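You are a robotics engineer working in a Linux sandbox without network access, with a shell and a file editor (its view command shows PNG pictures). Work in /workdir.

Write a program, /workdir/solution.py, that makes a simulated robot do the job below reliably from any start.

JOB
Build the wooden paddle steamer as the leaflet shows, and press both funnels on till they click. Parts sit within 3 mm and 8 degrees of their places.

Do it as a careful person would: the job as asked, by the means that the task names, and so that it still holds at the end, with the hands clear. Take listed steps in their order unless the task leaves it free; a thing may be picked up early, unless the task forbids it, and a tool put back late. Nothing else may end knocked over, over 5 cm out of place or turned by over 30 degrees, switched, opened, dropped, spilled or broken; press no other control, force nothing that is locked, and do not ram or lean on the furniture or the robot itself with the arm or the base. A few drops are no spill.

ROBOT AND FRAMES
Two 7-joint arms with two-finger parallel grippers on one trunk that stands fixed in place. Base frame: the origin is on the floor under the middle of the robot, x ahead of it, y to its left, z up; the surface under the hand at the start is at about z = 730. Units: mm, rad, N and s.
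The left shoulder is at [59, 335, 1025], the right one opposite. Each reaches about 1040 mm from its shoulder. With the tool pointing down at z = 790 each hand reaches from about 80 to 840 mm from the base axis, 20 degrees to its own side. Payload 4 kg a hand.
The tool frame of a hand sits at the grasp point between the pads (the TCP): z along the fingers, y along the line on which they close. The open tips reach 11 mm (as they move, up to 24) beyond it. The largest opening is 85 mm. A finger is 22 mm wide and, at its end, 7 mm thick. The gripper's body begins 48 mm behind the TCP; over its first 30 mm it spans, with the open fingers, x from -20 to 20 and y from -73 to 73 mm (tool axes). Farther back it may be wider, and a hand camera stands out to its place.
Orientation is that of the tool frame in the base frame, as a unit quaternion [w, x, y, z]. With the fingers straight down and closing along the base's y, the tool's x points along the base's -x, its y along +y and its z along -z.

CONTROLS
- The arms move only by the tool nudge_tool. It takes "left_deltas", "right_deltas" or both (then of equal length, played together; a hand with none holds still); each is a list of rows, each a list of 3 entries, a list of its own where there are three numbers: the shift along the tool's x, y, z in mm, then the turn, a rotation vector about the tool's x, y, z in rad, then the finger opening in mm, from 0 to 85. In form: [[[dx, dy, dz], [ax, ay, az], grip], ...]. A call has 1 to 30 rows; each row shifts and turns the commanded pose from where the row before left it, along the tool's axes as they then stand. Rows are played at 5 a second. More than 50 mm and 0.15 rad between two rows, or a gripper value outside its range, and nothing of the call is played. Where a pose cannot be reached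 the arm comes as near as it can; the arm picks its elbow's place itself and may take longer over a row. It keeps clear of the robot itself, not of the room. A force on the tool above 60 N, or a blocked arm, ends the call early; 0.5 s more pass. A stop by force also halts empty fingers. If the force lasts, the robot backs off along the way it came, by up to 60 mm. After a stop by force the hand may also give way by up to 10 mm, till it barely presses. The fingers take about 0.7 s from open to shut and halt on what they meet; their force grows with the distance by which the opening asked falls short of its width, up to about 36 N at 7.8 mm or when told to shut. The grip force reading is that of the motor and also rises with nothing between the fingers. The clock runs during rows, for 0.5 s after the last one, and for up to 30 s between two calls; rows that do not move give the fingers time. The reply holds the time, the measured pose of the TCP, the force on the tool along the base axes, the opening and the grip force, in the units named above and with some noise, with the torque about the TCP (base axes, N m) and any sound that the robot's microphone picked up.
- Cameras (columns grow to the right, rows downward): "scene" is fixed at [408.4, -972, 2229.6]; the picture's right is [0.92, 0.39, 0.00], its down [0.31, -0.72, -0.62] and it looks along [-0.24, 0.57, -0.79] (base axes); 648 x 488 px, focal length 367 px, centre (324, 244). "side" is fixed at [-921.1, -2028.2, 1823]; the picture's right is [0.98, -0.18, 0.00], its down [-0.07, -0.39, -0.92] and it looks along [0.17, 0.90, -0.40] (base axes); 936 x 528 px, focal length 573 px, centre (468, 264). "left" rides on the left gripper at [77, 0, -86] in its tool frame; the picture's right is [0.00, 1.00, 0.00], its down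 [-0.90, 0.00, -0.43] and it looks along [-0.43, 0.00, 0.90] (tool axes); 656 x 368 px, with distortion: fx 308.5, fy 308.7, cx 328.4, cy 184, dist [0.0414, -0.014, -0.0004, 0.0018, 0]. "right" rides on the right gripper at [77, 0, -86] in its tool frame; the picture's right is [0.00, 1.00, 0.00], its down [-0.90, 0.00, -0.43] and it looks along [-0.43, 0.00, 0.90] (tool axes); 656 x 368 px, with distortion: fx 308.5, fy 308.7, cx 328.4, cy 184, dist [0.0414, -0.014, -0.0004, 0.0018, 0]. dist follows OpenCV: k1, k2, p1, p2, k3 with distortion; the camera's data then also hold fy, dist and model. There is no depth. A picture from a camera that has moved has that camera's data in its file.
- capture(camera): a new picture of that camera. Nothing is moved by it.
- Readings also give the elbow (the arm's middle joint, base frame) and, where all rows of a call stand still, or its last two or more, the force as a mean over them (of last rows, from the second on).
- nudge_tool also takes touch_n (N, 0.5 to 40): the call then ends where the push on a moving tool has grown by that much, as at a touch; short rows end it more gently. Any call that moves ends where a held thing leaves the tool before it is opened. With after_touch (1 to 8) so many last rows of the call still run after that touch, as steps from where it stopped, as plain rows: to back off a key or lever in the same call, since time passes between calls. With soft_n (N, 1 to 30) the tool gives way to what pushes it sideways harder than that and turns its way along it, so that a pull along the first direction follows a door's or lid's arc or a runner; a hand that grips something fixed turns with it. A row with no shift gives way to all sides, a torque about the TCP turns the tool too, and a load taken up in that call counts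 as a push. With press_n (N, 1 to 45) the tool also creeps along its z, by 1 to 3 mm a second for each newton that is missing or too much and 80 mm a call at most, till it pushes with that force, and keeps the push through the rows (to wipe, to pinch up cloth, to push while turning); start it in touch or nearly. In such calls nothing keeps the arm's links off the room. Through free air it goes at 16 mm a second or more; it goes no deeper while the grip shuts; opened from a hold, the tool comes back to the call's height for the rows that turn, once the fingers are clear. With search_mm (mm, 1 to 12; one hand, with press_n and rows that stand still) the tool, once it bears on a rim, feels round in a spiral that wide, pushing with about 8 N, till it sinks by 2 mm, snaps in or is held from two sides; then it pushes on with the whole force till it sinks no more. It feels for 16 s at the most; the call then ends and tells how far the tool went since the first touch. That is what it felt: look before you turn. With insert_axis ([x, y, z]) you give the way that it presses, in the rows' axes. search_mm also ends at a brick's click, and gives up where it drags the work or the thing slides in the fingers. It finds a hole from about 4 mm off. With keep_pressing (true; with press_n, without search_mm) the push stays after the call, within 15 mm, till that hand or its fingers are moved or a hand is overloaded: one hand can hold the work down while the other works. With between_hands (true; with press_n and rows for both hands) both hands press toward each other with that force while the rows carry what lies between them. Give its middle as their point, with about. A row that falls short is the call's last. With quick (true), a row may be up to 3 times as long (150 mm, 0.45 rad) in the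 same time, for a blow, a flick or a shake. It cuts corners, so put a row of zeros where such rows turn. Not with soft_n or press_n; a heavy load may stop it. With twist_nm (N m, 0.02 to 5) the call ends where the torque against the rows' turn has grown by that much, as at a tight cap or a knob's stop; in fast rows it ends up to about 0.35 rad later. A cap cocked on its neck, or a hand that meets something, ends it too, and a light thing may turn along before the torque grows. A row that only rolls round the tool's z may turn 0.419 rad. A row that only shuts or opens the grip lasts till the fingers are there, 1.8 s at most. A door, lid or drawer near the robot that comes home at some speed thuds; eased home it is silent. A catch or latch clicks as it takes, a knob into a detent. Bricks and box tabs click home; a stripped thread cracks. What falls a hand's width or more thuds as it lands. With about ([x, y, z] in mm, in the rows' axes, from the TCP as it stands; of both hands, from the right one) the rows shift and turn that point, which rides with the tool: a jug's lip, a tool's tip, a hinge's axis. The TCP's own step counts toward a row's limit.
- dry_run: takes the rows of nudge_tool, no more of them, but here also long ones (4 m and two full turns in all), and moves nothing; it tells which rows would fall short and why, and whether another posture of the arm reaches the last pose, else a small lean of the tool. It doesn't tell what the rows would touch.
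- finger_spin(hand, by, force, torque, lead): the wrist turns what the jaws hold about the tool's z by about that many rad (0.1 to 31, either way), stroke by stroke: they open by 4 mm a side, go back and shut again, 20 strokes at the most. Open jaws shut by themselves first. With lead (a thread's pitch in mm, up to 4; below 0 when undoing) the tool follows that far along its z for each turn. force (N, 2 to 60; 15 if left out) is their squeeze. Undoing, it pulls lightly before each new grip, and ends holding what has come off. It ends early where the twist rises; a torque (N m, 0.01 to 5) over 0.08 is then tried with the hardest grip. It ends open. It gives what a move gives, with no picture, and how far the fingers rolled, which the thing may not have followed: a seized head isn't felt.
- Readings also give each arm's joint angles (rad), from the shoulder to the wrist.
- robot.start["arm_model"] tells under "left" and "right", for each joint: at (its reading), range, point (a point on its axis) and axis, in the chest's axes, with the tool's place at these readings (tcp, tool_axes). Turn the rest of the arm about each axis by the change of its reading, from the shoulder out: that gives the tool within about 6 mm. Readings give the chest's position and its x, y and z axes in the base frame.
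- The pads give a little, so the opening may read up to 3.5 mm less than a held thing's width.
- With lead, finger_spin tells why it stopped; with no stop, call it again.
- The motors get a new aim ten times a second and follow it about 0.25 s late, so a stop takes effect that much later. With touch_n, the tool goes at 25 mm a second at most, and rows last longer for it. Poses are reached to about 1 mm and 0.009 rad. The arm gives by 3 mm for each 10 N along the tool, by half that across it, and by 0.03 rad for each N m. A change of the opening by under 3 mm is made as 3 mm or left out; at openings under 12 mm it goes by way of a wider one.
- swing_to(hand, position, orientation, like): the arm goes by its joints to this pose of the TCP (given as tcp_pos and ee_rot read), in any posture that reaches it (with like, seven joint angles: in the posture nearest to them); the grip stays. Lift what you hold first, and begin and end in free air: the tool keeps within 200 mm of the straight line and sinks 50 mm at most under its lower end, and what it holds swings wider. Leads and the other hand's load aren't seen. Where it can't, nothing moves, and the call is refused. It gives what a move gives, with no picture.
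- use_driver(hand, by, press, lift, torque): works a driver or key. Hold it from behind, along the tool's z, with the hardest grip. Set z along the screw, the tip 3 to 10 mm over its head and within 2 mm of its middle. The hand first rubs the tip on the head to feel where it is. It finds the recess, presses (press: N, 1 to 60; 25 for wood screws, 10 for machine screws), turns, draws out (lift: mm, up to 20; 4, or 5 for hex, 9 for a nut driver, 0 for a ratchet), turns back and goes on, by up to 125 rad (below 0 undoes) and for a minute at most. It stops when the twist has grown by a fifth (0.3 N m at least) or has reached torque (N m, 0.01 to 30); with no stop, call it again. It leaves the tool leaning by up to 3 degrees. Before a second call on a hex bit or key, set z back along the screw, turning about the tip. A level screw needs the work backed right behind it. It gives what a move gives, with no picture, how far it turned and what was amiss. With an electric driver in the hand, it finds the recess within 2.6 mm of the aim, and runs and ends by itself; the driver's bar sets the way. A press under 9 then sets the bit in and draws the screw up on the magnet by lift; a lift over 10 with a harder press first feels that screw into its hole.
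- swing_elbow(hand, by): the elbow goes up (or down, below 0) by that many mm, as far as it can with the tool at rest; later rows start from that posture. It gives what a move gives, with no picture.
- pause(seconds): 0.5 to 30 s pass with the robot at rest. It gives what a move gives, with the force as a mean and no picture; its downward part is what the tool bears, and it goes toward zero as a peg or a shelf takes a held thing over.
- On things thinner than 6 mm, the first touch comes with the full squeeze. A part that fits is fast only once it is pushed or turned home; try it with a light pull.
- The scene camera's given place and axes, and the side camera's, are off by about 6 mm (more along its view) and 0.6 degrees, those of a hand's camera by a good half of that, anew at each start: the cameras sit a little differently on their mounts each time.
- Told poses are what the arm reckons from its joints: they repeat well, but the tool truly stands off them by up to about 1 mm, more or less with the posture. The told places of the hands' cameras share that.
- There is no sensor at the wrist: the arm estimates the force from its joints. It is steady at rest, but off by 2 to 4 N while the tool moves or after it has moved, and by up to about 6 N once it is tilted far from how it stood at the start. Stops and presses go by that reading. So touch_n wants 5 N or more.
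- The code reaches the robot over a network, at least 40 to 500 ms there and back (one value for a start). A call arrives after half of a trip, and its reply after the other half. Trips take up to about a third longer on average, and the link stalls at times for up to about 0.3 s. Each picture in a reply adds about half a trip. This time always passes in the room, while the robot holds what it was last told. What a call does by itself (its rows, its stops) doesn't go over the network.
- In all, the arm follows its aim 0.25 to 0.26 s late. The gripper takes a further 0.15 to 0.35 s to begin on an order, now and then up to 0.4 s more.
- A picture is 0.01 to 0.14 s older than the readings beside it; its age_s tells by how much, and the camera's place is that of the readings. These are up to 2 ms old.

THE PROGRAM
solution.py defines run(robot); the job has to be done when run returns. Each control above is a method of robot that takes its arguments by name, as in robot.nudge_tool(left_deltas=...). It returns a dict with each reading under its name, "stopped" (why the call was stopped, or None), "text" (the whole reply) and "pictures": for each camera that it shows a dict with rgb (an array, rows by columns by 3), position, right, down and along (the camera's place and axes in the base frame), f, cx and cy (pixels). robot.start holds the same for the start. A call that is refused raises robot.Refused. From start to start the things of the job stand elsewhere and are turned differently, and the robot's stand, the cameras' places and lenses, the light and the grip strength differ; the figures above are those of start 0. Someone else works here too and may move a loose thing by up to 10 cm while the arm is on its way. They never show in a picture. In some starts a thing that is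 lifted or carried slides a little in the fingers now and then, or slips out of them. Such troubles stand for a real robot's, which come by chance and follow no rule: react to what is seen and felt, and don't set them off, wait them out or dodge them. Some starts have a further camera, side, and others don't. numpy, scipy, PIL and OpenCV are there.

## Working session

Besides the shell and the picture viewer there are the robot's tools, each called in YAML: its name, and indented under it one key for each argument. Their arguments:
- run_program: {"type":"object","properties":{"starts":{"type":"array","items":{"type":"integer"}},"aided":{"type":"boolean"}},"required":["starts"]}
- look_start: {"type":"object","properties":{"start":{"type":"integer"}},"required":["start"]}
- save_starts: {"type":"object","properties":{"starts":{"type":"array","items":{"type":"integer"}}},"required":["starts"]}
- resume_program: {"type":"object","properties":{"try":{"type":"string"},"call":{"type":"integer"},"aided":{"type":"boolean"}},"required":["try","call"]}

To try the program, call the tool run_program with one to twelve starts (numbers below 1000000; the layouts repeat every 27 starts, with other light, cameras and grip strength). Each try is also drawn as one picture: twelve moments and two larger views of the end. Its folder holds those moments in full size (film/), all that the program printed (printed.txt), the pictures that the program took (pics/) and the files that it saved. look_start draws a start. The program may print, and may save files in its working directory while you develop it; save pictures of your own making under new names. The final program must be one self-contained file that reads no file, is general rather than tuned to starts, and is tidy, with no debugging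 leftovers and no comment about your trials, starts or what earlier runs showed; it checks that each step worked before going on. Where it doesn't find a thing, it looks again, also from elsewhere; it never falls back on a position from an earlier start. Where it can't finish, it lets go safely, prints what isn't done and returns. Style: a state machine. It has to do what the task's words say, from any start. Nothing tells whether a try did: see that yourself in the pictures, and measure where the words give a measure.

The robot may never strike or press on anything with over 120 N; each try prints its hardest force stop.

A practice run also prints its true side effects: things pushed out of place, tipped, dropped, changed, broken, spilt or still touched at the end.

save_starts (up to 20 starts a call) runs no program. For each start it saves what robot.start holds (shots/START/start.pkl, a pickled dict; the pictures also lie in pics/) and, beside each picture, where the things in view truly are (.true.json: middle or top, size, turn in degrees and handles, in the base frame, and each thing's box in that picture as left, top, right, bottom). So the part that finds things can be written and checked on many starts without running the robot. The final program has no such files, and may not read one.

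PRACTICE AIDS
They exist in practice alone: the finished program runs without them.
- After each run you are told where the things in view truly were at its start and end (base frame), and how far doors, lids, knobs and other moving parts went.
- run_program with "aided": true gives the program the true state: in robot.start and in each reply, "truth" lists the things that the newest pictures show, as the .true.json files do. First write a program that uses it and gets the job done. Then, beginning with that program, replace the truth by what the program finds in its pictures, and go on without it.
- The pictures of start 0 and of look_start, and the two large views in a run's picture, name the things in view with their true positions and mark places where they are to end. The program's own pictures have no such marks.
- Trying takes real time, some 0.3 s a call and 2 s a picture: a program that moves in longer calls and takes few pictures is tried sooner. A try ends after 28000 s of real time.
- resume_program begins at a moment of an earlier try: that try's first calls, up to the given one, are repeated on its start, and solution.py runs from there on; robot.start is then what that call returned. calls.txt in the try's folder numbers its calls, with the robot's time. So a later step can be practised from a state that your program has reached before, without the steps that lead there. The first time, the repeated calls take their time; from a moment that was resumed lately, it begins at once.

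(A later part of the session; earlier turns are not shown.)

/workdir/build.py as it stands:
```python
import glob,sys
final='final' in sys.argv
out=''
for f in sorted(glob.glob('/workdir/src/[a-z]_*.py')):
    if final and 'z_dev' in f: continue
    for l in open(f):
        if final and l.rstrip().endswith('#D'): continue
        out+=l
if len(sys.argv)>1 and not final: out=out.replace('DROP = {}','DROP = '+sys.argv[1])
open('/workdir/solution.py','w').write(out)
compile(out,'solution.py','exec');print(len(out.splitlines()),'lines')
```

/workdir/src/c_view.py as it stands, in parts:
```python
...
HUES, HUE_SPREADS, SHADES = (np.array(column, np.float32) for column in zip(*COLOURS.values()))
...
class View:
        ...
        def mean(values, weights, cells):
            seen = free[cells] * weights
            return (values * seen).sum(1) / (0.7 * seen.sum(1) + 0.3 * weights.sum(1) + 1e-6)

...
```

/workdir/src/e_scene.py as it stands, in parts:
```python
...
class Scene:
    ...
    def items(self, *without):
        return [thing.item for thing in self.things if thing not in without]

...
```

```bash
cd /workdir && sed -n 1,290p src/f_job.py
```

```text
# ---------------------------------------------------------------- the job

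TRAVEL_MARGIN = 12.0
MOST_SETBACKS = 10
FAIR_PRICE = 11.0
SLANT = 0.95  # A long, low part that is let go at this slant settles on its foot.


class OutOfReach(Trouble):
    """A dry run found no way; nothing has moved."""


def camera_pose(arm, eye, spin, tilt):
    """The tool's pose that puts its camera at eye, looking down, tilted toward its own side of the hand."""
    fingers_off = angle(arm.told_mount[:3, 2], EZ)
    R = attitude(spin, -(fingers_off + tilt) * rot(EZ * spin) @ EY)
    return within_reach(arm, frame(eye - R @ arm.told_mount[:3, 3], R))


def rest_pose(arm):
    return frame(arm.shoulder * (1, 1, 0) + (340, 170 * arm.side, TABLE + 290), attitude(0.3 * arm.side))


class Job:
    """The states of the job; each returns the next one, or None at the end."""

    def __init__(self, robot):
        self.arms = [Arm(robot, "right", -1), Arm(robot, "left", 1)]
        self.arm, self.scene, self.surveyed = self.arms[0], Scene(), False
        self.part = self.plan = self.seat = None    # what is moved, how, and to which pose on the hull, if to any
        self.turn = self.offset = None              # from the part's pose to the plan's, and from pictures to readings
        self.gripped = self.held = self.put = None  # the part in the tool frame, at first and now; the tool at the seat
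        self.spot = None                            # where to look first for what is missing
        self.failed = []
        self.setbacks = self.misses = self.most_placed = 0

    def after(self, state):
        """The state that follows trouble in this one."""
        placed = len(self.scene.seated())
        self.setbacks = 1 if placed > self.most_placed else self.setbacks + 1
        self.most_placed = max(placed, self.most_placed)
        if state == self.withdraw:
            return self.report
        if state == self.give_up:
            return self.withdraw
        return self.recover if self.setbacks <= MOST_SETBACKS else self.give_up

    # ---- moving about

    def obstacles(self, middle, *without):
        return Terrain(self.scene.items(*without), middle, 700, 3.0, (TRAVEL_MARGIN,))

    def path(self, arm, start, goal, opening, held=None):
        """A route over all that is known; a long one also keeps high enough for what may not be."""
        body = hand_shape(round(opening)).surface[::2]
        if held is not None:
            body = np.vstack([body, apply(held, self.part.kind.shape.surface[::7])])
        terrain = self.obstacles((start[:3, 3] + goal[:3, 3]) / 2, self.part if held is not None else None)
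        if np.linalg.norm(goal[:2, 3] - start[:2, 3]) > 60:
            np.maximum(terrain.layers, TABLE + (128 if held is None else 63), out=terrain.layers)
        return route(arm, start, goal, terrain, body, TRAVEL_MARGIN)

    def travel(self, arm, goal, opening):
        """Go somewhere with an empty hand, which takes its new opening once it is clear."""
        poses = self.path(arm, arm.pose, goal, max(opening, arm.opening))
        if not arm.reaches(poses):
            raise OutOfReach(f"the {arm.name} arm finds no way")
        if abs(opening - arm.opening) > 1:
            rise = [pose for pose in poses if np.linalg.norm(pose[:2, 3] - arm.pose[:2, 3]) < 1]
            if rise:
                arm.move(*rise)
            poses, arm.opening = poses[len(rise):] or poses[-1:], opening
        arm.move(*poses)

    def make_way(self, arm):
        """Move the other arm aside."""
        for other in self.arms:
            if other is not arm and apart(other.pose, rest_pose(other))[0] > 30:
                self.travel(other, rest_pose(other), other.opening)

    def look_from(self, arm, eye, spin=0.0, tilt=0.0):
        pose = camera_pose(arm, np.asarray(eye, float), spin, tilt)
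        clearance = self.obstacles(pose[:3, 3]).gaps(apply(pose, hand_shape(FULL_OPENING).surface)).min()
        self.make_way(arm)
        self.travel(arm, within_reach(arm, shifted(pose, EZ * max(0, 25 - clearance))), FULL_OPENING)
        return arm.look()

    def tour(self, spot):
        """Pictures of a spot from up to three sides."""
        arms = sorted(self.arms, key=lambda arm: np.linalg.norm(arm.shoulder - spot) - 100 * (arm is self.arm))
        views, twist = [], 0.2 * (self.setbacks % 3 - 1)
        for arm, (spin, tilt) in product(arms, ((1.2, -0.4), (0, 0.25), (-1.2, -0.4), (0, -0.3))):
            sight = rot(EZ * (spin + twist)) @ (np.sin(tilt + 0.1), 0, -np.cos(tilt + 0.1))
            if len(views) < 3:
                with suppress(OutOfReach):
                    views.append(self.look_from(arm, spot - 320 * sight, spin + twist, tilt))
                    self.arm = arm
        if not views:
            raise Trouble("no camera gets there")
        return views

    # ---- finding things

    def unfold(self):
        """Bring an arm whose shoulder or wrist is bent the other way round into the usual posture."""
        for arm in self.arms:
            if min(arm.joints[1], arm.joints[5]) < 0:
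                self.make_way(arm)
                with suppress(arm.robot.Refused):
                    arm.swing(shifted(rest_pose(arm), (50, -80 * arm.side, 30)))
        return self.survey

    def survey(self):
        """Find the board and the hull, calibrate both cameras on the hull, then find the leaflet and the parts."""
        self.scene = scene = Scene()
        wide = []
        for arm in self.arms:
            self.arm, arm.mount = arm, arm.told_mount
            for x, y in ((590, 20), (560, -150), (590, 250), (420, 50)):
                wide.append(self.look_from(arm, (x - 10 * self.setbacks, y * arm.side, TABLE + 480), tilt=0.17))
                if scene.hull or self.find_hull(wide):
                    break
            else:
                raise Trouble("the hull was not found")
            wide.append(self.calibrate_camera(arm, wide[-1]))
        scene.board.pose = shifted(scene.board.pose, EZ * (scene.hull.pose[2, 3] - scene.board.pose[2, 3]))
        scene.check(scene.board, wide, (8, 8, 0.1, 0.001, 0.001, 0.02))
        scene.search(Thing(LEAFLET_STAND), wide, (scene.board.pose @ frame((0, 230, 0)), 250, 80), swing=0.25)
        scene.find_parts(wide, (scene.board.pose, 380, 162))
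        self.surveyed = True
        return self.look_around if scene.missing() else self.choose

    def find_hull(self, views):
        scene, hull = self.scene, Thing(HULL)
        if not scene.board:
            scene.find_board(views)
        if scene.board and scene.search(hull, views, (scene.board.pose, 260, 160)):
            scene.hull = hull
        return bool(scene.hull)

    def calibrate_camera(self, arm, first):
        """Take three more pictures for it, and return the one that shows this arm's half of the board."""
        scene = self.scene
        board, ahead = scene.board.pose, yaw_of(scene.board.pose) + np.pi / 2
        views = [self.look_from(arm, apply(board, (-255 * arm.side, -15, 330)), ahead)]
        for turn in (1, -1):
            views.append(self.look_from(arm, scene.hull.middle + board[:3, :3] @ (-70 * turn, 0, 210), ahead + 1.2 * turn, -0.35))
        scene.move(scene.hull, calibrate(arm, [first] + views, HULL.shape, scene.hull.pose))
        scores = [agreement(HULL.shape, scene.hull.pose, view, [])[0] for view in [first] + views]
        note(arm.name, "mount", arm.mount[:3, 3], np.degrees(rotvec(arm.mount[:3, :3] @ arm.told_mount[:3, :3].T)), "hull", show(scene.hull.pose), np.array(scores))  #D
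        if min(scores) < FOUND - 0.02 * self.setbacks:
            raise Trouble(f"the {arm.name} camera's pictures of the hull disagree")
        return views[0]

    def look_around(self):
        """See what has changed where something went wrong; while anything is missing, look farther afield."""
        scene = self.scene
        places = [(0, 0), (-250, 0), (250, 0)] + [(-420, -60), (-200, -260), (200, -260), (420, -60)] * (self.setbacks > 1)
        spots = [apply(scene.board.pose, (x, y, 0)) for x, y in places]
        if self.spot is not None:
            spots = [self.spot] + sorted(spots, key=lambda spot: np.linalg.norm(spot - self.spot))
        for spot in spots:
            views = self.tour(np.r_[spot[:2], TABLE + 30])
            scene.review(views)
            scene.find_parts(views, (frame(spot), 210, 210), tumbled=True)
            for part in [part for kind in KIT for part in scene.loose(kind)]:
                scene.note_seat(part)
            if not scene.missing():
                break
        scene.least_merit = max(0.8 * scene.least_merit, GONE) if scene.missing() else FOUND
        self.spot = None
        return self.choose

    # ---- planning

    def choose(self):
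        """Take the leaflet's next place, and the part and grip that suit it best."""
        scene = self.scene
        self.plan = None
        for self.part in scene.of(FUNNEL):
            if self.part.seat is not None and not self.part.clicked and self.part.pushes < 2:
                return self.press
        self.part = None
        if not scene.open_steps():
            return self.inspect
        step = scene.open_steps()[0]
        tasks = [(part, scene.hull.pose @ seat) for kind, seat in step for part in scene.loose(kind)]
        for limit in (FAIR_PRICE, np.inf):
            if any(self.adopt(scene.loose(kind), scene.hull.pose @ seat @ kind.turns, True, limit) for kind, seat in step):
                return self.approach
            for part, seat in tasks * (self.setbacks < MOST_SETBACKS):
                if any(self.adopt([part], *stopover, limit) for stopover in self.stopovers(part, seat, limit - 1)):
                    self.setbacks += 1
                    return self.approach
        if not tasks or self.setbacks >= MOST_SETBACKS:
            raise Trouble(f"no {step[0][0].name} can be taken")
        self.setbacks += 1
        self.part = tasks[self.setbacks % len(tasks)][0]
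        return self.push

    def site(self, part, poses, gaps):
        return Site(part.kind, poses, self.scene.items(part), gaps, self.failed)

    def adopt(self, parts, goals, on_hull, limit):
        """Take up the best plan that brings one of the parts to one of the goals and passes a dry run."""
        sites = [(part, self.site(part, part.like_poses(), TAKING), self.site(part, goals, PUTTING)) for part in parts]
        for _ in range(5):
            options = [(plan, part) for part, *ends in sites for plan in plans(self.arms, part.kind, *ends, limit)]
            if not options:
                return False
            plan, part = min(options, key=lambda option: option[0].price + 0.3 * (option[0].arm is not self.arm))
            self.plan, self.part, self.arm, self.turn = plan, part, plan.arm, inv(part.pose) @ plan.start
            self.seat = inv(self.scene.hull.pose) @ plan.goal if on_hull else None
            note("==", part.kind.name, plan.arm.name, round(plan.price, 1), "w", plan.grip.width, "lean", [round(np.degrees(angle(-EZ, (T @ plan.grip.tool)[:3, 2]))) for T in (plan.start, plan.goal)], plan.grip.tool[:3, 3], plan.opening, plan.release, "" if on_hull else "STOPOVER " + show(plan.goal))  #D
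            if self.feasible():
                return True
            self.failed += [(plan.arm, pose @ plan.grip.tool) for pose in (plan.start, plan.goal)]
        return False

    def feasible(self):
        arm, plan = self.arm, self.plan
        take, put = plan.start @ plan.grip.tool, plan.goal @ plan.grip.tool
        lifted, hover = shifted(take, EZ * plan.lift), shifted(put, EZ * (self.part.kind.depth + HOVER))
        self.make_way(arm)
        poses = self.path(arm, arm.pose, self.over_part(), plan.opening) + [take, lifted]
        return arm.reaches(poses + self.path(arm, lifted, hover, plan.grip.width, inv(plan.grip.tool)) + [put])

    def stopovers(self, part, seat, limit):
        """Where to put down a part that no grip brings straight to its seat, so that a new grip gets it further."""
        scene, kind, uprightness = self.scene, part.kind, part.pose[2, 2]
        nearest = [seat @ kind.turns]
        if kind is FLAGSTAFF and np.linalg.norm(part.pose[:3, 3] - seat[:3, 3]) > 5:
            nearest.append(seat @ even_turns(24))
            yield nearest[-1], True
        for spot in scene.free_spots(part):
            targets = [self.site(part, poses, PUTTING) for poses in nearest]
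            attitudes = [R for R in kind.attitudes if R[2, 2] > min(uprightness, 0.7) - 0.5] + [part.like_poses()[0][:3, :3]]
            for poses in filter(None, (scene.free_poses(part, spot, R) for R in attitudes)):
                there, turns = self.site(part, poses, TAKING), kind.turns if poses[0][2, 2] > UPRIGHT else kind.turns[:1]
                onward = next(filter(None, (plans(self.arms, kind, there, target, limit) for target in targets)), [])
                if onward:
                    poses = [plan.start @ turn for plan in onward[:8] for turn in turns]
                    yield poses, False
                    targets.append(self.site(part, poses, PUTTING))
            if uprightness < -0.7:
                for poses in filter(None, (scene.free_poses(part, spot, rot(side * SLANT * EY)) for side in (1, -1))):
                    yield poses, False

    # ---- taking a part

    def take_pose(self):
        return self.part.pose @ self.turn @ self.plan.grip.tool

    def over_part(self):
        """The hand just above the part, ready to go down round it."""
        take = self.take_pose()
        top = apply(self.part.pose, self.part.kind.shape.corners)[:, 2].max()
        tips = apply(take, EZ * tip_reach(self.plan.opening))[2]
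        return within_reach(self.arm, shifted(take, EZ * max(45, top + 22 - tips)))

    def approach(self):
        """Go over the part and see it from close by."""
        arm, part, planned = self.arm, self.part, self.take_pose()
        self.spot = part.middle
        self.travel(arm, self.over_part(), self.plan.opening)
        view = arm.look()
        if not self.scene.check(part, [view]):
            self.scene.forget(part)
            raise Trouble(f"the {part.kind.name} is not where it was")
        self.offset = arm.pose @ inv(view.tool)
        if np.greater(apart(planned, self.take_pose()), (5, 0.12)).any() and self.setbacks < MOST_SETBACKS:
            self.setbacks += 1
            return self.choose
        return self.grasp

    def grasp(self):
        """Go down round the part, feeling for anything in the way, and shut the fingers."""
        arm, part, plan = self.arm, self.part, self.plan
        take = self.offset @ self.take_pose()
        self.failed.append((arm, take))
        way = [within_reach(arm, shifted(take, EZ * z)) for z in np.linspace(arm.pose[2, 3] - take[2, 3], 0, 8)]
        arm.move(way[0])
        if arm.feel(*way, step=5, force=9):
            arm.feel(take, step=3, force=9)
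        note("at take", show(inv(take) @ arm.pose), arm.force)  #D
        if np.greater(apart(arm.pose, take), (3, 0.05)).any():
            raise Trouble("the fingers did not get down round the part")
        view, axis = arm.look(), part.pose[:3, 2]
```

```bash
cd /workdir && sed -n 290,560p src/f_job.py
```

```text
        view, axis = arm.look(), part.pose[:3, 2]
        if not self.scene.check(part, [view], np.multiply(part.spread, 0.6), FAINT) or part.pose[:3, 2] @ axis < 0:
            raise Trouble(f"the {part.kind.name} is not between the fingers as planned")
        arm.open_to(0)
        note("width", arm.width, arm.force)  #D
        if not (arm.holding and -4 < arm.width - plan.grip.width < 2):
            arm.open_to(plan.opening)
            raise Trouble("the fingers did not close on the part as planned")
        self.failed.pop()
        self.held = self.gripped = self.squared(inv(view.tool) @ part.pose @ self.turn)
        arm.clicked, self.misses = False, 0
        return self.carry

    def squared(self, held):
        """A part's pose in the tool frame after the pads have centred and squared it."""
        planned = inv(self.plan.grip.tool)
        change = held @ inv(planned)
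        centre = apply(planned, self.part.kind.shape.middle * EZ)
        shift = (apply(change, centre) - centre) * (1, 0, 1)
        return twisted(planned, np.r_[shift, rotvec(change[:3, :3]) * EY], centre)

    def carry(self):
        """Lift the part and bring it over its goal."""
        arm, plan = self.arm, self.plan
        arm.rise(plan.lift, step=10)
        height = 25 + (self.part.kind.peg if self.seat is None else self.part.kind.depth)
        hover = within_reach(arm, shifted(plan.goal @ inv(self.held), EZ * height))
        inject(self, hover)  #D
        arm.move(*self.path(arm, arm.pose, hover, plan.grip.width, self.held))
        return self.set_down if self.seat is None else self.align

    def see_held(self, view):
        """Measure how the part sits in the fingers: since the grip, it may have slid and swung under its weight."""
        shape, pads = self.part.kind.shape, apply(view.tool, EZ * (tip_reach(self.plan.grip.width) - 8))
        across = view.tool[:3, 1]
        level = unit(np.cross(across, EZ))
        axes = np.column_stack([level, across, np.cross(level, across)])

        def tried(start, spread):
            pose = fit(shape, start, [view], [], spread, (4, 3, 2, 2), axes, pads)[0]
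            return agreement(shape, pose, view, [])[0], pose

        firm, loose = (0.5, 0.6, 0.8, 0.005, 0.012, 0.005), (0.6, 0.6, 3, 0.005, 0.06, 0.005)
        score, pose = tried(view.tool @ self.gripped, firm)
        starts = [twisted(view.tool @ self.gripped, np.r_[-drop * EZ, swing * across], pads)
                  for drop, swing in product((-9, -6, -3, 0, 3, 6, 9, 13), (-0.1, 0, 0.1))] + [view.tool @ self.held]
        best, slid = max((tried(start, loose) for start in starts), key=rating)
        note("held", round(score, 2), show(inv(view.tool) @ pose @ inv(self.gripped)), round(best, 2), show(inv(view.tool) @ slid @ inv(self.gripped)))  #D
        if best > max(1.2 * score, 0.3):
            pose = slid
        self.held, self.part.pose = inv(view.tool) @ pose, pose

    # ---- putting it down

    def sight(self):
        """See the held part and the hull, and work out the tool's pose at the seat. Returns how the part stands to it."""
        arm, scene = self.arm, self.scene
        view = arm.look()
        self.see_held(view)
        if not (scene.check(scene.hull, [view], SLIGHT, FAINT) or scene.check(scene.hull, [view])):
            raise Trouble("the hull is not where it was")
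        goal = scene.hull.pose @ self.seat
        if not self.part.kind.fold:
            goal = goal @ yawed(yaw_of(inv(goal) @ self.part.pose))
        self.put = arm.as_told(view, goal @ inv(self.held))
        note("   off", show(inv(goal) @ self.part.pose))  #D
        return inv(goal) @ self.part.pose

    def align(self):
        """Bring the part square over its pins, by pictures that show both."""
        arm, kind = self.arm, self.part.kind
        for attempt in range(4):
            off = self.sight()
            around = Terrain(self.scene.items(self.part), self.put[:3, 3], 340, 1.0, (0,))
            if around.gaps(apply(self.put, hand_shape(self.plan.grip.width).surface)).min() < -4:
                self.failed.append((arm, self.put))
                raise Trouble(f"the hand has no room the way it holds the {kind.name}")
            miss = np.linalg.norm(off[:2, 3]) + np.linalg.norm(rotvec(off[:3, :3])) * 0.5 * kind.shape.radius
            if attempt and miss < 1.5 and off[2, 3] < kind.depth + HOVER + 3:
                break
            if arm.feel(shifted(self.put, EZ * (kind.depth + HOVER - 2)), step=5, force=12):
                return self.back_off
        return self.insert

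    def insert(self):
        """Lower the part onto its pins, feeling for them where it hangs, and push it home."""
        arm, kind = self.arm, self.part.kind

        def height():
            return arm.pose[2, 3] - self.put[2, 3]

        arm.feel(shifted(self.put, EZ * (height() - 2)), shifted(self.put, -2 * EZ), step=max(2, height() / 24), force=12)
        note("insert", arm.pose[:3, 3] - self.put[:3, 3], arm.force)  #D
        searched = False
        for _ in range(6):
            before = height()
            arm.push_down(12, min(30, 4 + int(max(before, 0) / 2)))
            stuck = before - height() < 2
            if height() < 4 or stuck and searched:
                break
            if stuck:
                arm.push_down(10, search_mm=3 + self.misses)
                searched = True
        note("left", arm.pose[:3, 3] - self.put[:3, 3])  #D
        if height() < 4 and (kind is FUNNEL and not arm.clicked or height() > 2):
            arm.push_down(20)
        if kind is FUNNEL and arm.clicked or self.misses > 1 and height() < 4 or self.sight()[2, 3] < 4:
            return self.release
        return self.back_off

    def back_off(self):
        """Lift the part clear of its pins for another try."""
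        arm, kind = self.arm, self.part.kind
        self.misses += 1
        if self.misses > 3:
            self.failed.append((arm, self.put))
            raise Trouble(f"the {kind.name} does not go onto its pins")
        arm.rise(max(self.put[2, 3] + kind.depth + HOVER + 5 - arm.pose[2, 3], 8), step=8)
        return self.align

    def let_go(self, pose):
        self.part.pose, self.spot = pose, pose[:3, 3]
        self.arm.open_to(self.plan.release)
        self.held = None
        self.arm.move(shifted(self.arm.pose, -RETREAT * self.arm.pose[:3, 2]), step=15)
        self.arm.rise(38)

    def release(self):
        """Let go, and see that the part has stayed in its place."""
        arm, part, scene = self.arm, self.part, self.scene
        home = scene.hull.pose @ self.seat
        part.clicked, part.spread = arm.clicked, LEANING
        self.let_go(home)
        view = arm.look()
        scene.check(scene.hull, [view], SLIGHT)
        scene.move(part, scene.hull.pose @ self.seat)
        if part.kind is FUNNEL and part.clicked or scene.check(part, [view], (2, 2, 2, 0.02, 0.02, 0.05)):
            scene.note_seat(part)
        if part.seat is None:
            raise Trouble(f"the {part.kind.name} does not yet stand as the leaflet shows")
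        return self.choose

    def set_down(self):
        """Put the part down for a new grip."""
        arm, goal = self.arm, self.plan.goal
        view = arm.look()
        self.see_held(view)
        put = arm.as_told(view, goal @ inv(self.held))
        arm.move(shifted(put, EZ * (self.part.kind.peg + 10)), step=15)
        arm.feel(shifted(put, -4 * EZ), step=2, force=7)
        self.let_go(view.tool @ inv(arm.as_told(view, view.tool)) @ arm.pose @ self.held)
        return self.look_around

    # ---- with shut fingers

    def come_over(self, arm, pose):
        """Bring the shut fingers over a pose at the part, and look. Returns the pose as the picture corrects it."""
        scene, part = self.scene, self.part
        self.arm, self.spot = arm, part.middle
        self.make_way(arm)
        self.travel(arm, within_reach(arm, shifted(pose, 35 * EZ)), 0)
        view = arm.look()
        if not (scene.check(part, [view]) if part.seat is None else scene.check(scene.hull, [view], SLIGHT, FAINT)):
            raise Trouble(f"the {part.kind.name} is not where it was")
        return shifted(pose, apply(arm.as_told(view, np.eye(4)), part.middle) - self.spot)

    def press(self):
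        """Press on top of a funnel, harder and harder, till it clicks."""
        funnel = self.part
        funnel.pushes += 1
        top = apply(funnel.pose, EZ * FUNNEL.shape.corners[:, 2].max())
        arm = min(self.arms, key=lambda arm: np.linalg.norm(arm.shoulder - top) - 60 * (arm is self.arm))
        R = within_reach(arm, frame(top + 45 * EZ, attitude(0)))[:3, :3]
        touch = self.come_over(arm, frame(top - R[:, 2] * tip_reach(0), R))
        arm.clicked = False
        arm.move(shifted(touch, 10 * EZ), step=15)
        arm.feel(shifted(touch, -4 * EZ), step=2, force=8)
        for force in (20, 28, 36, 45):
            if not arm.clicked:
                arm.push_down(force)
        funnel.clicked = arm.clicked
        arm.rise(30)
        return self.choose

    def push(self):
        """Push a part that no grip suits to where one will, or push the hull away from it."""
        scene = self.scene
        options = scene.pushes(self.arms, self.part)
        if not options:
            raise Trouble(f"the fingers cannot get at the {self.part.kind.name}")

        def reluctance(option):
            price, _, start, _, thing = option
            repeats = sum(apart(start, pose)[0] < 15 for _, pose in self.failed)
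            return price + 3 * repeats + (5 - self.setbacks) * (thing is scene.hull)

        _, arm, start, way, self.part = min(options, key=reluctance)
        note("== push", self.part.kind.name, show(start), way)  #D
        self.failed.append((arm, start))
        start = self.come_over(arm, start)
        arm.feel(start, step=4, force=9)
        if arm.pose[2, 3] < start[2, 3] + 4:
            arm.feel(shifted(arm.pose, way), step=4, force=12)
            self.part.pushes += 1
        arm.rise(50)
        if self.part is not scene.hull:
            scene.things.remove(self.part)
        return self.look_around

    # ---- trouble and the end

    def recover(self):
        """Put back what is still held; then rise and look."""
        arm = self.arm
        if self.held is not None and arm.holding:
            self.plan.goal, self.plan.release, self.seat = self.plan.start, self.plan.opening, None
            self.plan.lift = self.part.kind.depth + LIFT_OFF
            return self.carry
        if self.held is not None:
            self.spot, self.held = arm.pose[:3, 3], None
            self.scene.things.remove(self.part)
        for arm in self.arms:
            if arm.pose[2, 3] < TABLE + 220:
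                arm.rise(50)
        return self.look_around if self.surveyed else self.unfold

    def inspect(self):
        """See the whole steamer once more."""
        scene = self.scene
        views = self.tour(scene.hull.middle)
        scene.review(views)
        for part in scene.seated():
            score, share = scene.rate(part, part.pose, views)
            note("inspect", part.kind.name, round(score, 2), round(share, 2))  #D
            if score < GONE and share > 0.5 and not part.clicked:
                part.seat, self.spot = None, part.middle
                raise Trouble(f"the {part.kind.name} has left its place")
        return self.withdraw

    def give_up(self):
        """Lower what is still held till it rests on something, and let go."""
        arm = self.arm
        if self.held is not None and arm.holding:
            down = shifted(arm.pose, EZ * (TABLE - arm.pose[2, 3]))
            arm.feel(down, step=5, force=7)
            self.let_go(arm.pose @ self.held)
        return self.withdraw

    def withdraw(self):
        for arm in self.arms:
            self.travel(arm, rest_pose(arm), arm.opening)
        return self.report

    def report(self):
        scene = self.scene
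        undone = [f"the {kind.name} is not in its place" for step in scene.open_steps() for kind, _ in step]
        undone += ["a funnel has not clicked" for part in scene.seated() if part.kind is FUNNEL and not part.clicked]
        print("Not done: " + "; ".join(undone) if undone else "The steamer is built.")


def run(robot):
    robot = recorded(robot)  #D
    job = Job(robot)
    state = job.unfold
    while state:
        try:
            state = state()
        except (Trouble, robot.Refused) as trouble:
            note("TROUBLE", state.__name__, trouble, show(job.arm.pose))  #D
            print(f"{state.__name__}: {trouble}")
            state = job.after(state)
```

```bash
cd /workdir && cat t43.py; cat t46.py; cat sub.py; cat lg.py; cat src/z_dev.py; ls -la col*.pkl
```

```text
from dev import *
import collections
D=sum((pickle.load(open(f,'rb')) for f in glob.glob('col[A-Z].pkl')),[]);names=list(COLOURS)
for d in D: d['t']=tints_of(d['rgb'][None])[0]-d['board'];d['p']=np.average(likeness(d['t'],d['col']),weights=d['w'])
if __name__=='__main__':
  for k in sorted({d['kind'] for d in D}):
    G=collections.defaultdict(list)
    for d in D:
        if d['kind']==k: G[d['run']+d['arm'][0]].append(d['p'])
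    a=np.concatenate(list(G.values()))
    print(k,len(a),np.percentile(a,[1,5,25,50]).round(2),[(r,round(float(m),2)) for m,r in sorted((np.median(v),r) for r,v in G.items() if len(v)>2)[:6]])
from dev import *
R=[]
for d in glob.glob('shots/*/start.pkl'):
    n=d.split('/')[1]
    for h in('left','right'):
        rgb=cv2.GaussianBlur(cv2.imread(f'shots/{n}/pics/000_{h}.png')[...,::-1].astype('f4'),(0,0),.6);t=tints_of(rgb)
        b=(t[...,1]-t[...,0]>.21)&(t[...,1]>.08)&(t[...,2]>1.2)
        if b.mean()>.03: R.append((n+h[0],np.median(rgb[b],0),np.median(t[b],0),b.mean()))
print(len(R))
for key in(lambda r:r[2][2],lambda r:r[2][1]-r[2][0],lambda r:r[2][1]):
    R.sort(key=key);print(np.percentile([key(r) for r in R],[5,25,50,75,95]).round(2),[(r[0],round(float(key(r)),2)) for r in R[:5]+R[-5:]])
def sub(f,a,b):
    s=open('/workdir/src/'+f).read();assert s.count(a)==1,(s.count(a),a);open('/workdir/src/'+f,'w').write(s.replace(a,b))
def between(f,a,b,new):
    s=open('/workdir/src/'+f).read();i=s.index(a);j=s.index(b,i) if b else len(s);open('/workdir/src/'+f,'w').write(s[:i]+new+s[j:])
import sys,re
from rundir import rundir
a,b=(int(x) for x in sys.argv[2:4]) if len(sys.argv)>2 else (0,10**6)
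for l in open(rundir(sys.argv[1])+'/log.txt'):
    m=re.match(r'\[(\d+) ',l)
    if m and a<=int(m[1])<=b and (len(sys.argv)<5 or re.search(sys.argv[4],l)): print(l.rstrip()[:190])


import pickle, time, traceback
np.set_printoptions(suppress=True, linewidth=200, precision=2)
LAST, LOG, VERBOSE = {}, [], []
CLOCK = [0, 0.0]
def note(*a):
    line = " ".join(map(str, [f"[{CLOCK[0]} {CLOCK[1]:.0f}s]"] + [round(float(x), 2) if isinstance(x, (float, np.floating)) else x for x in a]))
    LOG.append(line)
    if VERBOSE or str(a[0]).startswith(("END", "INJECT")): print(line[:170], flush=True)
def show(T):
    return "(%.1f %.1f %.1f|%.1f %.1f %.1f)" % (*T[:3, 3], *np.degrees(rotvec(T[:3, :3])))
def extra(reply):
    known = ("time_s", "left_", "right_", "chest", "truth", "left joints", "right joints")
    return [l[:110] for l in reply["text"].splitlines() if l.strip() and not l.startswith(known)]
class recorded:
    log = []
    def __init__(s, robot):
        s.robot, s.start, s.Refused = robot, robot.start, robot.Refused
        if len(s.start.get("pictures") or ()) < 3:
            s.start = dict(robot.pause(seconds=0.5))
            s.start["pictures"] = {h: robot.capture(camera=h)["pictures"][h] for h in ("left", "right")}
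            s.start["arm_model"] = robot.start.get("arm_model") or {h: {"point": np.array([[0, 0, 0], [59, 335 * g, 0]])} for h, g in (("left", 1), ("right", -1))}
        s.keep("start", {}, s.start)
    def keep(s, name, args, reply):
        r = dict(reply)
        r["pictures"] = {c: {k: v for k, v in p.items() if k != "rgb"} for c, p in (reply.get("pictures") or {}).items()}
        s.log.append((name, args, r))
    def __getattr__(s, name):
        def call(**args):
            reply = getattr(s.robot, name)(**args)
            CLOCK[0] += 1; CLOCK[1] = reply.get("time_s", CLOCK[1])
            LAST.clear(); LAST.update(reply)
            s.keep(name, args, reply)
            if name == "nudge_tool" and ("heard" in reply or any(w in reply["text"].lower() for w in ("reach", "left the", "short"))): note("!", extra(reply))
            return reply
        return call
DROP = {}
DROPPED = {}
def inject(job, hover):
    arm, kind = job.arm, job.part.kind
    key = len(job.scene.seated())
    rng = np.random.default_rng([key, int(abs(job.scene.board.pose[1, 3]) * 10)])
    if key in DROPPED or rng.random() >= DROP.get(kind.name, 0): return
    DROPPED[key] = 1
    rows = arm.rows(job.path(arm, arm.pose, hover, job.plan.grip.width, job.held), 45, 0.145)
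    rows = rows[:max(2, int(len(rows) * rng.uniform(0.15, 0.75)))]
    for r in rows[-2:]: r[2] = min(85.0, job.plan.grip.width + 10.0)
    note("INJECT", kind.name, len(rows))
    arm.play(rows)
KEPT = dict(views={}, fits={})
def keep_fits():
    global agreement
    names = {id(k.shape): k.name for k in list(KIT) + [HULL, BOARD, LEAFLET_STAND]}
    ag, lk = agreement, Arm.look
    def agreement(shape, T, view, others):
        r = ag(shape, T, view, others)
        KEPT["fits"].setdefault(CLOCK[0], []).append((names[id(shape)], T, view.number, [(names[id(a)], b) for a, b in others], r))
        return r
    def look(arm):
        v = lk(arm); v.number = CLOCK[0]
        KEPT["views"][v.number] = dict(arm=arm.name, mount=arm.mount, told=arm.told_mount, width=min(round(arm.width), 85), tint=arm.board_tint, pose=arm.pose)
        return v
    Arm.look = look
_run = run
def run(robot):
    t = time.process_time()
    keep_fits()
    try:
        _run(robot)
    except Exception:
        print(traceback.format_exc()[-900:])
    finally:
        note("END cpu", round(time.process_time() - t))
        pickle.dump(recorded.log, open("rec.pkl", "wb"))
        open("log.txt", "w").write("\n".join(LOG) + "\n")
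        pickle.dump(KEPT, open("kept.pkl", "wb"))
-rw-r--r-- 1 agent agent 11390657 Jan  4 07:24 colA.pkl
-rw-r--r-- 1 agent agent  8294297 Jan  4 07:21 colB.pkl
-rw-r--r-- 1 agent agent  7549831 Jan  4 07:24 colC.pkl
```

```bash
cd /workdir && cp -r src src_v5 && python build.py && cat dev.py | head -40 && time python t43.py; cat t42.py t44.py t45.py | head -90
```

```text
2203 lines
import glob,pickle,json,sys,time
for _f in sorted(glob.glob('/workdir/src/[a-z]_*.py')): exec(compile(open(_f).read(),_f,'exec'))
from show import montage
from rundir import rundir
VERBOSE.append(1)
np.set_printoptions(suppress=True,linewidth=170,precision=2)
MOUNT = frame((77, 0, -86), rot(-EY * 0.445) @ np.array([[0, -1, 0], [1, 0, 0], [0, 0, 1.0]]))
class FakeArm:
    def __init__(s,name): s.name=name;s.width=85;s.told_mount=MOUNT.copy();s.mount=MOUNT.copy();s.board_tint=np.array([-.22,.25,2.1])
KINDS={'steamer hull':HULL,'saloon block':SALOON,'sun deck':SUN_DECK,'wheelhouse':WHEELHOUSE,'paddle box':PADDLE_BOX,'lifeboat':LIFEBOAT,'capstan':CAPSTAN,'mast':MAST,'flagstaff':FLAGSTAFF,'steamer funnel':FUNNEL,'mast holder':HOLDER,'steamer project board':BOARD}
def truth(n):
    out=[]
    for cam in('scene','side','left','right'):
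        try: L=json.load(open(f'/workdir/shots/{n}/pics/000_{cam}.true.json'))['things']
        except FileNotFoundError: continue
        for t in L:
            if t['name'] not in KINDS: continue
            k=KINDS[t['name']];c=np.array(t['centre']);a=np.radians(t['yaw'])
            T=planar(c[0],c[1],761 if k in(MAST,FLAGSTAFF) else 739,a)
            if k is FLAGSTAFF: T=T@frame((8.4,0,0))
            if not any(k is k2 and apart(T,T2)[0]<3 for k2,T2 in out): out.append((k,T))
    return out
def overlay(v,items,sc=2,others=None):
    im=cv2.resize(np.clip(v.rgb,0,255).astype(np.uint8),None,fx=sc,fy=sc,interpolation=cv2.INTER_CUBIC)
    for sh,T in items:
        k=v.edges(sh,T,[o for o in (items if others is None else others) if o[1] is not T])
        for q in v.project(apply(T,sh.points[k])): cv2.circle(im,tuple(np.round(((q+.5)*sc-.5)*8).astype(int)),7,(255,0,255),-1,cv2.LINE_AA,3)
    return im
def run_views(run):
    arms={h:FakeArm(h) for h in('left','right')};V=[]
    for p in pickle.load(open(f'/workdir/runs/{run}/mypics.pkl','rb')):
        a=arms[p['cam']];a.width=p.get('w',85);V.append(View(p,a))
    return V,arms
def shot_views(n):
    s=pickle.load(open(f'/workdir/shots/{n}/start.pkl','rb'))
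    return [View(s['pictures'][h],FakeArm(h)) for h in('left','right')],s
def fake_arms():
    A=[FakeArm('left'),FakeArm('right')]
    for a,g in zip(A,(1,-1)): a.shoulder=np.array([60,330*g,1025.])
    return A
capstan 714 [0.21 0.4  0.74 0.83] [('28.12r', 0.57), ('18.17l', 0.65), ('25.12r', 0.66), ('24.34l', 0.66), ('25.10l', 0.67), ('18.20l', 0.68)]
flagstaff 660 [0.51 0.67 0.83 0.88] [('25.12r', 0.58), ('28.12r', 0.61), ('24.29l', 0.78), ('24.33l', 0.8), ('18.17l', 0.83), ('24.27l', 0.83)]
funnel 528 [0.57 0.71 0.78 0.81] [('25.12r', 0.72), ('24.33l', 0.76), ('24.32l', 0.76), ('17.0l', 0.77), ('23.5l', 0.78), ('28.9r', 0.78)]
hull 1694 [0.36 0.53 0.76 0.84] [('28.12r', 0.48), ('25.12r', 0.54), ('24.33l', 0.74), ('24.28r', 0.77), ('21.23l', 0.77), ('23.4l', 0.79)]
lifeboat 613 [0.44 0.51 0.63 0.69] [('25.12r', 0.3), ('28.12r', 0.47), ('17.1l', 0.59), ('24.34r', 0.6), ('28.12l', 0.61), ('23.4r', 0.61)]
mast 564 [0.5  0.67 0.81 0.86] [('24.33l', 0.71), ('24.27l', 0.8), ('23.4l', 0.8), ('24.32l', 0.81), ('24.34l', 0.82), ('24.35l', 0.83)]
mast holder 679 [0.43 0.61 0.77 0.83] [('24.29l', 0.57), ('18.17l', 0.7), ('22.1l', 0.71), ('24.27l', 0.73), ('25.12r', 0.74), ('24.24l', 0.74)]
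paddle box 942 [0.59 0.67 0.77 0.84] [('18.20l', 0.68), ('25.11l', 0.71), ('18.15l', 0.72), ('18.17l', 0.73), ('17.3l', 0.74), ('18.16l', 0.74)]
saloon block 271 [0.48 0.64 0.88 0.95] [('24.24r', 0.55), ('24.32r', 0.62), ('24.33l', 0.72), ('24.27r', 0.79), ('24.25r', 0.8), ('23.4l', 0.81)]
sun deck 427 [0.69 0.76 0.87 0.9 ] [('24.33l', 0.73), ('24.29l', 0.81), ('24.34r', 0.84), ('23.4l', 0.85), ('17.2l', 0.85), ('23.4r', 0.86)]
wheelhouse 524 [0.58 0.72 0.86 0.9 ] [('25.12r', 0.66), ('28.12r', 0.67), ('24.33l', 0.76), ('18.21l', 0.8), ('18.16l', 0.8), ('18.17l', 0.81)]
"""collect raw rgb of each paint at well-fitted poses"""
from tr import *
VERBOSE.clear();out=[];names=list(COLOURS)
for r in sys.argv[2:]:
    try: C=Cache(r)
    except Exception: print('skip',r);continue
    L=open(rundir(r)+'/log.txt').read().splitlines();todo={}
    for l in L:
        m=re.match(r'\[(\d+) .*?(?:check|inspect) ([a-z ]+) ([\d.]+) ([\d.]+)',l) 
        if m and float(m[4])>.3: todo[int(m[1]),m[2]]=1
        m=re.match(r'\[(\d+) .*?search ([a-z ]+) \[',l)
        if m and int(m[1])<45: todo[int(m[1]),m[2]]=1
    for c,name in todo:
        if name in('board','leaflet'): continue
        F=[f for f in C.d['fits'].get(c,[]) if f[0]==name]
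        if not F: continue
        B=max(F,key=lambda f:f[4][0]*min(f[4][1],.7));shape=ALL[name].shape
        for n in sorted({f[2] for f in F}):
            G=[f for f in F if f[2]==n and apart(f[1],B[1])[0]<4]
            if not G: continue
            f=max(G,key=lambda f:f[4][0]);T=f[1];v=C.view(n);O=[(ALL[a].shape,p) for a,p in f[3]]
            P,N,col=shape.paint;eye=apply(inv(T),v.camera[:3,3]);w=np.maximum((unit(eye-P)*N).sum(1),0)
            k=np.flatnonzero((w>.1)&~shape.hides(eye,P));k=k[v.in_sight(apply(T,P[k]),O)]
            if len(k)<30 or f[4][1]<.3: continue
            e,cn=outlined(shape,T,v,O)
            if len(e)<5 or np.average(e,weights=cn)<.38: continue
            cells=v.cells(v.project(apply(T,P[k])));tt=tints_of(v.rgb);bd=(tt[...,1]-tt[...,0]>.21)&(tt[...,1]>.08)&(tt[...,2]>1.2)
            out.append(dict(run=r,call=c,view=n,arm=v.arm.name,kind=name,rgb=v.rgb[cells],w=w[k].astype('f4'),col=col[k].astype('i1'),edge=np.average(e,weights=cn),board=C.d['views'][n]['tint'],brgb=np.median(v.rgb[bd],0) if bd.mean()>.02 else None,dist=np.linalg.norm(eye)))
        if len(C.v)>8: C.v.clear()
pickle.dump(out,open(sys.argv[1],'wb'));print(len(out))
from t43 import *
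G=collections.defaultdict(list)
for d in D: G[d['run'].split('.')[1]+d['arm'][0]].append(d)
rows=[]
def wmed(t,w):
    o=[]
    for j in range(t.shape[1]):
        k=np.argsort(t[:,j]);o.append(t[k,j][np.searchsorted(np.cumsum(w[k]),w.sum()/2)])
    return np.array(o)
for cam,L in G.items():
    t=np.vstack([d['t'] for d in L]);w=np.concatenate([d['w'] for d in L]);c=np.concatenate([d['col'] for d in L])
    r={n:wmed(t[c==i],w[c==i]) for i,n in enumerate(names) if (c==i).sum()>150}
    r['board']=np.median([d['board'] for d in L],0);r['brgb']=np.median([d['brgb'] for d in L if d['brgb'] is not None],0);rows.append((cam,r))
rows=[x for x in rows if 'deck' in x[1]]
rows.sort(key=lambda x:x[1]['deck'][0]-x[1]['deck'][1])
if __name__=='__main__':
  print(len(rows))
  for cam,r in rows[:7]+rows[30:33]+rows[-7:]: print(cam,r['brgb'].round(),*[f"{n[:2]}{r[n][:3 if n in('deck','black') else 2]}" for n in('board','deck','green','orange','yellow','black') if n in r])
  g=np.array([(r['deck'][0]-r['deck'][1]) for _,r in rows]);print(np.median(g));g/=np.median(g);print(np.sort(g).round(2))
  for n in names[1:]:
    k=[i for i,(_,r) in enumerate(rows) if n in r];X=np.array([rows[i][1][n] for i in k])
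    print(n,len(k),X.mean(0),'sd',X.std(0).round(3),'after',(X/g[k,None]).std(0).round(3),'power',[round(float(np.polyfit(np.log(g[k]),X[:,j],1)[0]/X[:,j].mean()),1) for j in range(3)],'max',abs(X-X.mean(0)).max(0)[:2],abs(X/g[k,None]-X.mean(0)).max(0)[:2])
from t44 import *
B={cam:r['brgb'] for cam,r in rows};STD=np.median(list(B.values()),0);print(STD,np.sort([b[1] for b in B.values()]).round())
def tt(rgb,top,a,off): 
    logs=np.log(rgb+off)-a*np.log(np.maximum(top-rgb,25));return np.stack([logs[...,0]-logs[...,1],logs[...,2]-logs[...,1],logs.mean(-1)],-1)
S=[(cam,L[::2]) for cam,L in G.items() if cam in B]
def ev(mode,p,q,top=285,a=.5,off=12):
    R={}
    for cam,L in S:
        T=[]
        for d in L:
            b=B[cam] if d['brgb'] is None else d['brgb'];ref=B[cam] if mode=='cam' else b
            g=STD/ref;m=np.exp(np.log(g).mean());g=m**p*(g/m)**q
            T.append(tt(np.clip(d['rgb'],0,255)*g,top,a,off)-tt(b*g,top,a,off))
        t=np.vstack(T);w=np.concatenate([d['w'] for d in L]);c=np.concatenate([d['col'] for d in L])
        R[cam]={n:(wmed(t[c==i],w[c==i]),t[c==i],w[c==i]) for i,n in enumerate(names) if (c==i).sum()>150}
    s=''
    for n in('white','deck','wood','yellow','green','orange'):
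        X=np.array([r[n][0] for r in R.values() if n in r])[:,:2];m=np.median(X,0);e=np.linalg.norm(X-m,axis=1)/np.linalg.norm(m)*100
        t=np.vstack([r[n][1] for r in R.values() if n in r])[:,:2]
        s+=f' {n[:2]} {np.sqrt((e**2).mean()):.1f}/{e.max():.0f}/{np.median(np.linalg.norm(t-m,axis=1))/np.linalg.norm(m)*100:.0f}'
    print(mode,p,q,top,a,off,s,flush=True)
for a in eval(sys.argv[1]): ev(*a)
real	0m1.611s
user	0m1.369s
sys	0m0.150s
```

```bash
cd /workdir && cat > t47.py <<'E'
from t43 import *
g=names.index('green')
def lk(t,c,s):
    shade = t[..., 2] - np.clip(t[..., 2], SHADES[c][..., 0], SHADES[c][..., 1])
    m = (((t[..., :2] - HUES[c]) / HUE_SPREADS[c]) ** 2).sum(-1) + (shade / 0.2) ** 2
    return 1/(1+(m/6/s**2)**3)
def ev(name,f):
    print('--',name)
    for d in D: d['p']=np.average(lk(d['t'],d['col'],f(d)),weights=d['w'])
    for k in('capstan','flagstaff','hull','lifeboat','wheelhouse'):
        G=collections.defaultdict(list)
        for d in D:
            if d['kind']==k: G[d['run']+d['arm'][0]].append(d['p'])
        a=np.concatenate(list(G.values()))
        print(k,np.percentile(a,[0,1,5,50]).round(2),[(r,round(float(m),2)) for m,r in sorted((np.median(v),r) for r,v in G.items() if len(v)>2)[:4]])
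    t=np.vstack([d['t'][d['col']!=g] for d in D if d['kind']!='capstan'][::3]);print('false green',lk(t,g,1).mean())
ev('base',lambda d:1)
HUES[g]=(-.28,-.64);HUE_SPREADS[g]=(.17,.13)
ev('green',lambda d:1)
ev('A',lambda d:1+abs(d['board'][2]-2.15))
ev('A2',lambda d:1+2*max(0,d['board'][2]-2.3))
ev('B',lambda d:1+np.maximum(d['rgb'].max(1)-200,0)/55)
ev('B2',lambda d:1+np.maximum(d['rgb'].max(1)-220,0)/30)
print(sorted((round(d['p'],2),d['run'],d['call'],d['arm']) for d in D if d['kind']=='capstan')[:8])
E
python t47.py
```

```text
-- base
capstan [0.02 0.21 0.4  0.83] [('28.12r', 0.57), ('18.17l', 0.65), ('25.12r', 0.66), ('24.34l', 0.66)]
flagstaff [0.27 0.51 0.67 0.88] [('25.12r', 0.58), ('28.12r', 0.61), ('24.29l', 0.78), ('24.33l', 0.8)]
hull [0.22 0.36 0.53 0.84] [('28.12r', 0.48), ('25.12r', 0.54), ('24.33l', 0.74), ('24.28r', 0.77)]
lifeboat [0.16 0.44 0.51 0.69] [('25.12r', 0.3), ('28.12r', 0.47), ('17.1l', 0.59), ('24.34r', 0.6)]
wheelhouse [0.21 0.58 0.72 0.9 ] [('25.12r', 0.66), ('28.12r', 0.67), ('24.33l', 0.76), ('18.21l', 0.8)]
false green 0.001989811
-- green
capstan [0.19 0.51 0.69 0.9 ] [('17.0r', 0.79), ('17.3l', 0.81), ('18.20l', 0.81), ('24.26l', 0.82)]
flagstaff [0.27 0.51 0.67 0.88] [('25.12r', 0.58), ('28.12r', 0.61), ('24.29l', 0.78), ('24.33l', 0.8)]
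hull [0.22 0.36 0.53 0.84] [('28.12r', 0.48), ('25.12r', 0.54), ('24.33l', 0.74), ('24.28r', 0.77)]
lifeboat [0.16 0.44 0.51 0.69] [('25.12r', 0.3), ('28.12r', 0.47), ('17.1l', 0.59), ('24.34r', 0.6)]
wheelhouse [0.62 0.75 0.79 0.92] [('18.21l', 0.83), ('18.17l', 0.84), ('18.16l', 0.84), ('18.15l', 0.85)]
false green 0.013288423
-- A
capstan [0.23 0.55 0.76 0.93] [('24.26l', 0.83), ('18.20l', 0.83), ('18.17l', 0.84), ('17.0r', 0.84)]
flagstaff [0.61 0.7  0.77 0.92] [('25.12r', 0.82), ('28.12r', 0.85), ('24.33l', 0.86), ('18.17l', 0.86)]
hull [0.51 0.58 0.68 0.87] [('28.12r', 0.75), ('25.12r', 0.77), ('21.23l', 0.79), ('23.5r', 0.81)]
lifeboat [0.39 0.49 0.56 0.73] [('25.12r', 0.54), ('24.34r', 0.61), ('23.4r', 0.62), ('17.1l', 0.62)]
wheelhouse [0.77 0.78 0.81 0.94] [('18.16l', 0.86), ('18.17l', 0.86), ('18.21l', 0.87), ('18.20l', 0.87)]
false green 0.013288423
-- A2
capstan [0.19 0.51 0.72 0.91] [('17.0r', 0.79), ('17.3l', 0.81), ('18.20l', 0.81), ('24.26l', 0.82)]
flagstaff [0.47 0.59 0.7  0.89] [('24.29l', 0.78), ('24.33l', 0.82), ('18.17l', 0.83), ('24.27l', 0.83)]
hull [0.43 0.55 0.66 0.86] [('21.23l', 0.77), ('18.18l', 0.8), ('23.5r', 0.8), ('21.23r', 0.8)]
lifeboat [0.37 0.46 0.53 0.7 ] [('25.12r', 0.57), ('17.1l', 0.59), ('24.34r', 0.6), ('28.12l', 0.61)]
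wheelhouse [0.74 0.77 0.8  0.92] [('18.17l', 0.84), ('18.16l', 0.84), ('18.15l', 0.85), ('18.21l', 0.86)]
false green 0.013288423
-- B
capstan [0.19 0.51 0.72 0.9 ] [('17.0r', 0.79), ('17.3l', 0.81), ('18.20l', 0.81), ('24.26l', 0.82)]
flagstaff [0.49 0.64 0.75 0.91] [('24.29l', 0.78), ('18.17l', 0.83), ('25.12r', 0.85), ('24.33l', 0.85)]
hull [0.38 0.51 0.63 0.85] [('28.12r', 0.69), ('25.12r', 0.73), ('21.23l', 0.78), ('24.28r', 0.78)]
lifeboat [0.38 0.51 0.59 0.78] [('28.12l', 0.66), ('25.12r', 0.67), ('24.34r', 0.68), ('23.5r', 0.71)]
wheelhouse [0.75 0.76 0.8  0.92] [('18.17l', 0.84), ('18.16l', 0.85), ('18.21l', 0.86), ('18.15l', 0.86)]
false green 0.013288423
-- B2
capstan [0.19 0.51 0.7  0.9 ] [('17.0r', 0.79), ('17.3l', 0.81), ('18.20l', 0.81), ('24.26l', 0.82)]
flagstaff [0.49 0.63 0.73 0.9 ] [('24.29l', 0.78), ('25.12r', 0.82), ('28.12r', 0.83), ('18.17l', 0.83)]
hull [0.38 0.51 0.63 0.85] [('28.12r', 0.68), ('25.12r', 0.72), ('21.23l', 0.77), ('24.28r', 0.77)]
lifeboat [0.38 0.47 0.56 0.76] [('28.12l', 0.62), ('24.34r', 0.66), ('17.1l', 0.68), ('17.0r', 0.68)]
wheelhouse [0.74 0.76 0.79 0.92] [('18.17l', 0.84), ('18.16l', 0.85), ('18.21l', 0.85), ('18.15l', 0.86)]
false green 0.013288423
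[(np.float32(0.19), '24.27', 309, 'left'), (np.float32(0.21), '25.8', 613, 'left'), (np.float32(0.24), '22.1', 476, 'left'), (np.float32(0.31), '22.3', 504, 'left'), (np.float32(0.41), '21.23', 691, 'left'), (np.float32(0.49), '18.18', 352, 'left'), (np.float32(0.49), '24.34', 305, 'left'), (np.float32(0.51), '18.19', 280, 'left')]
```

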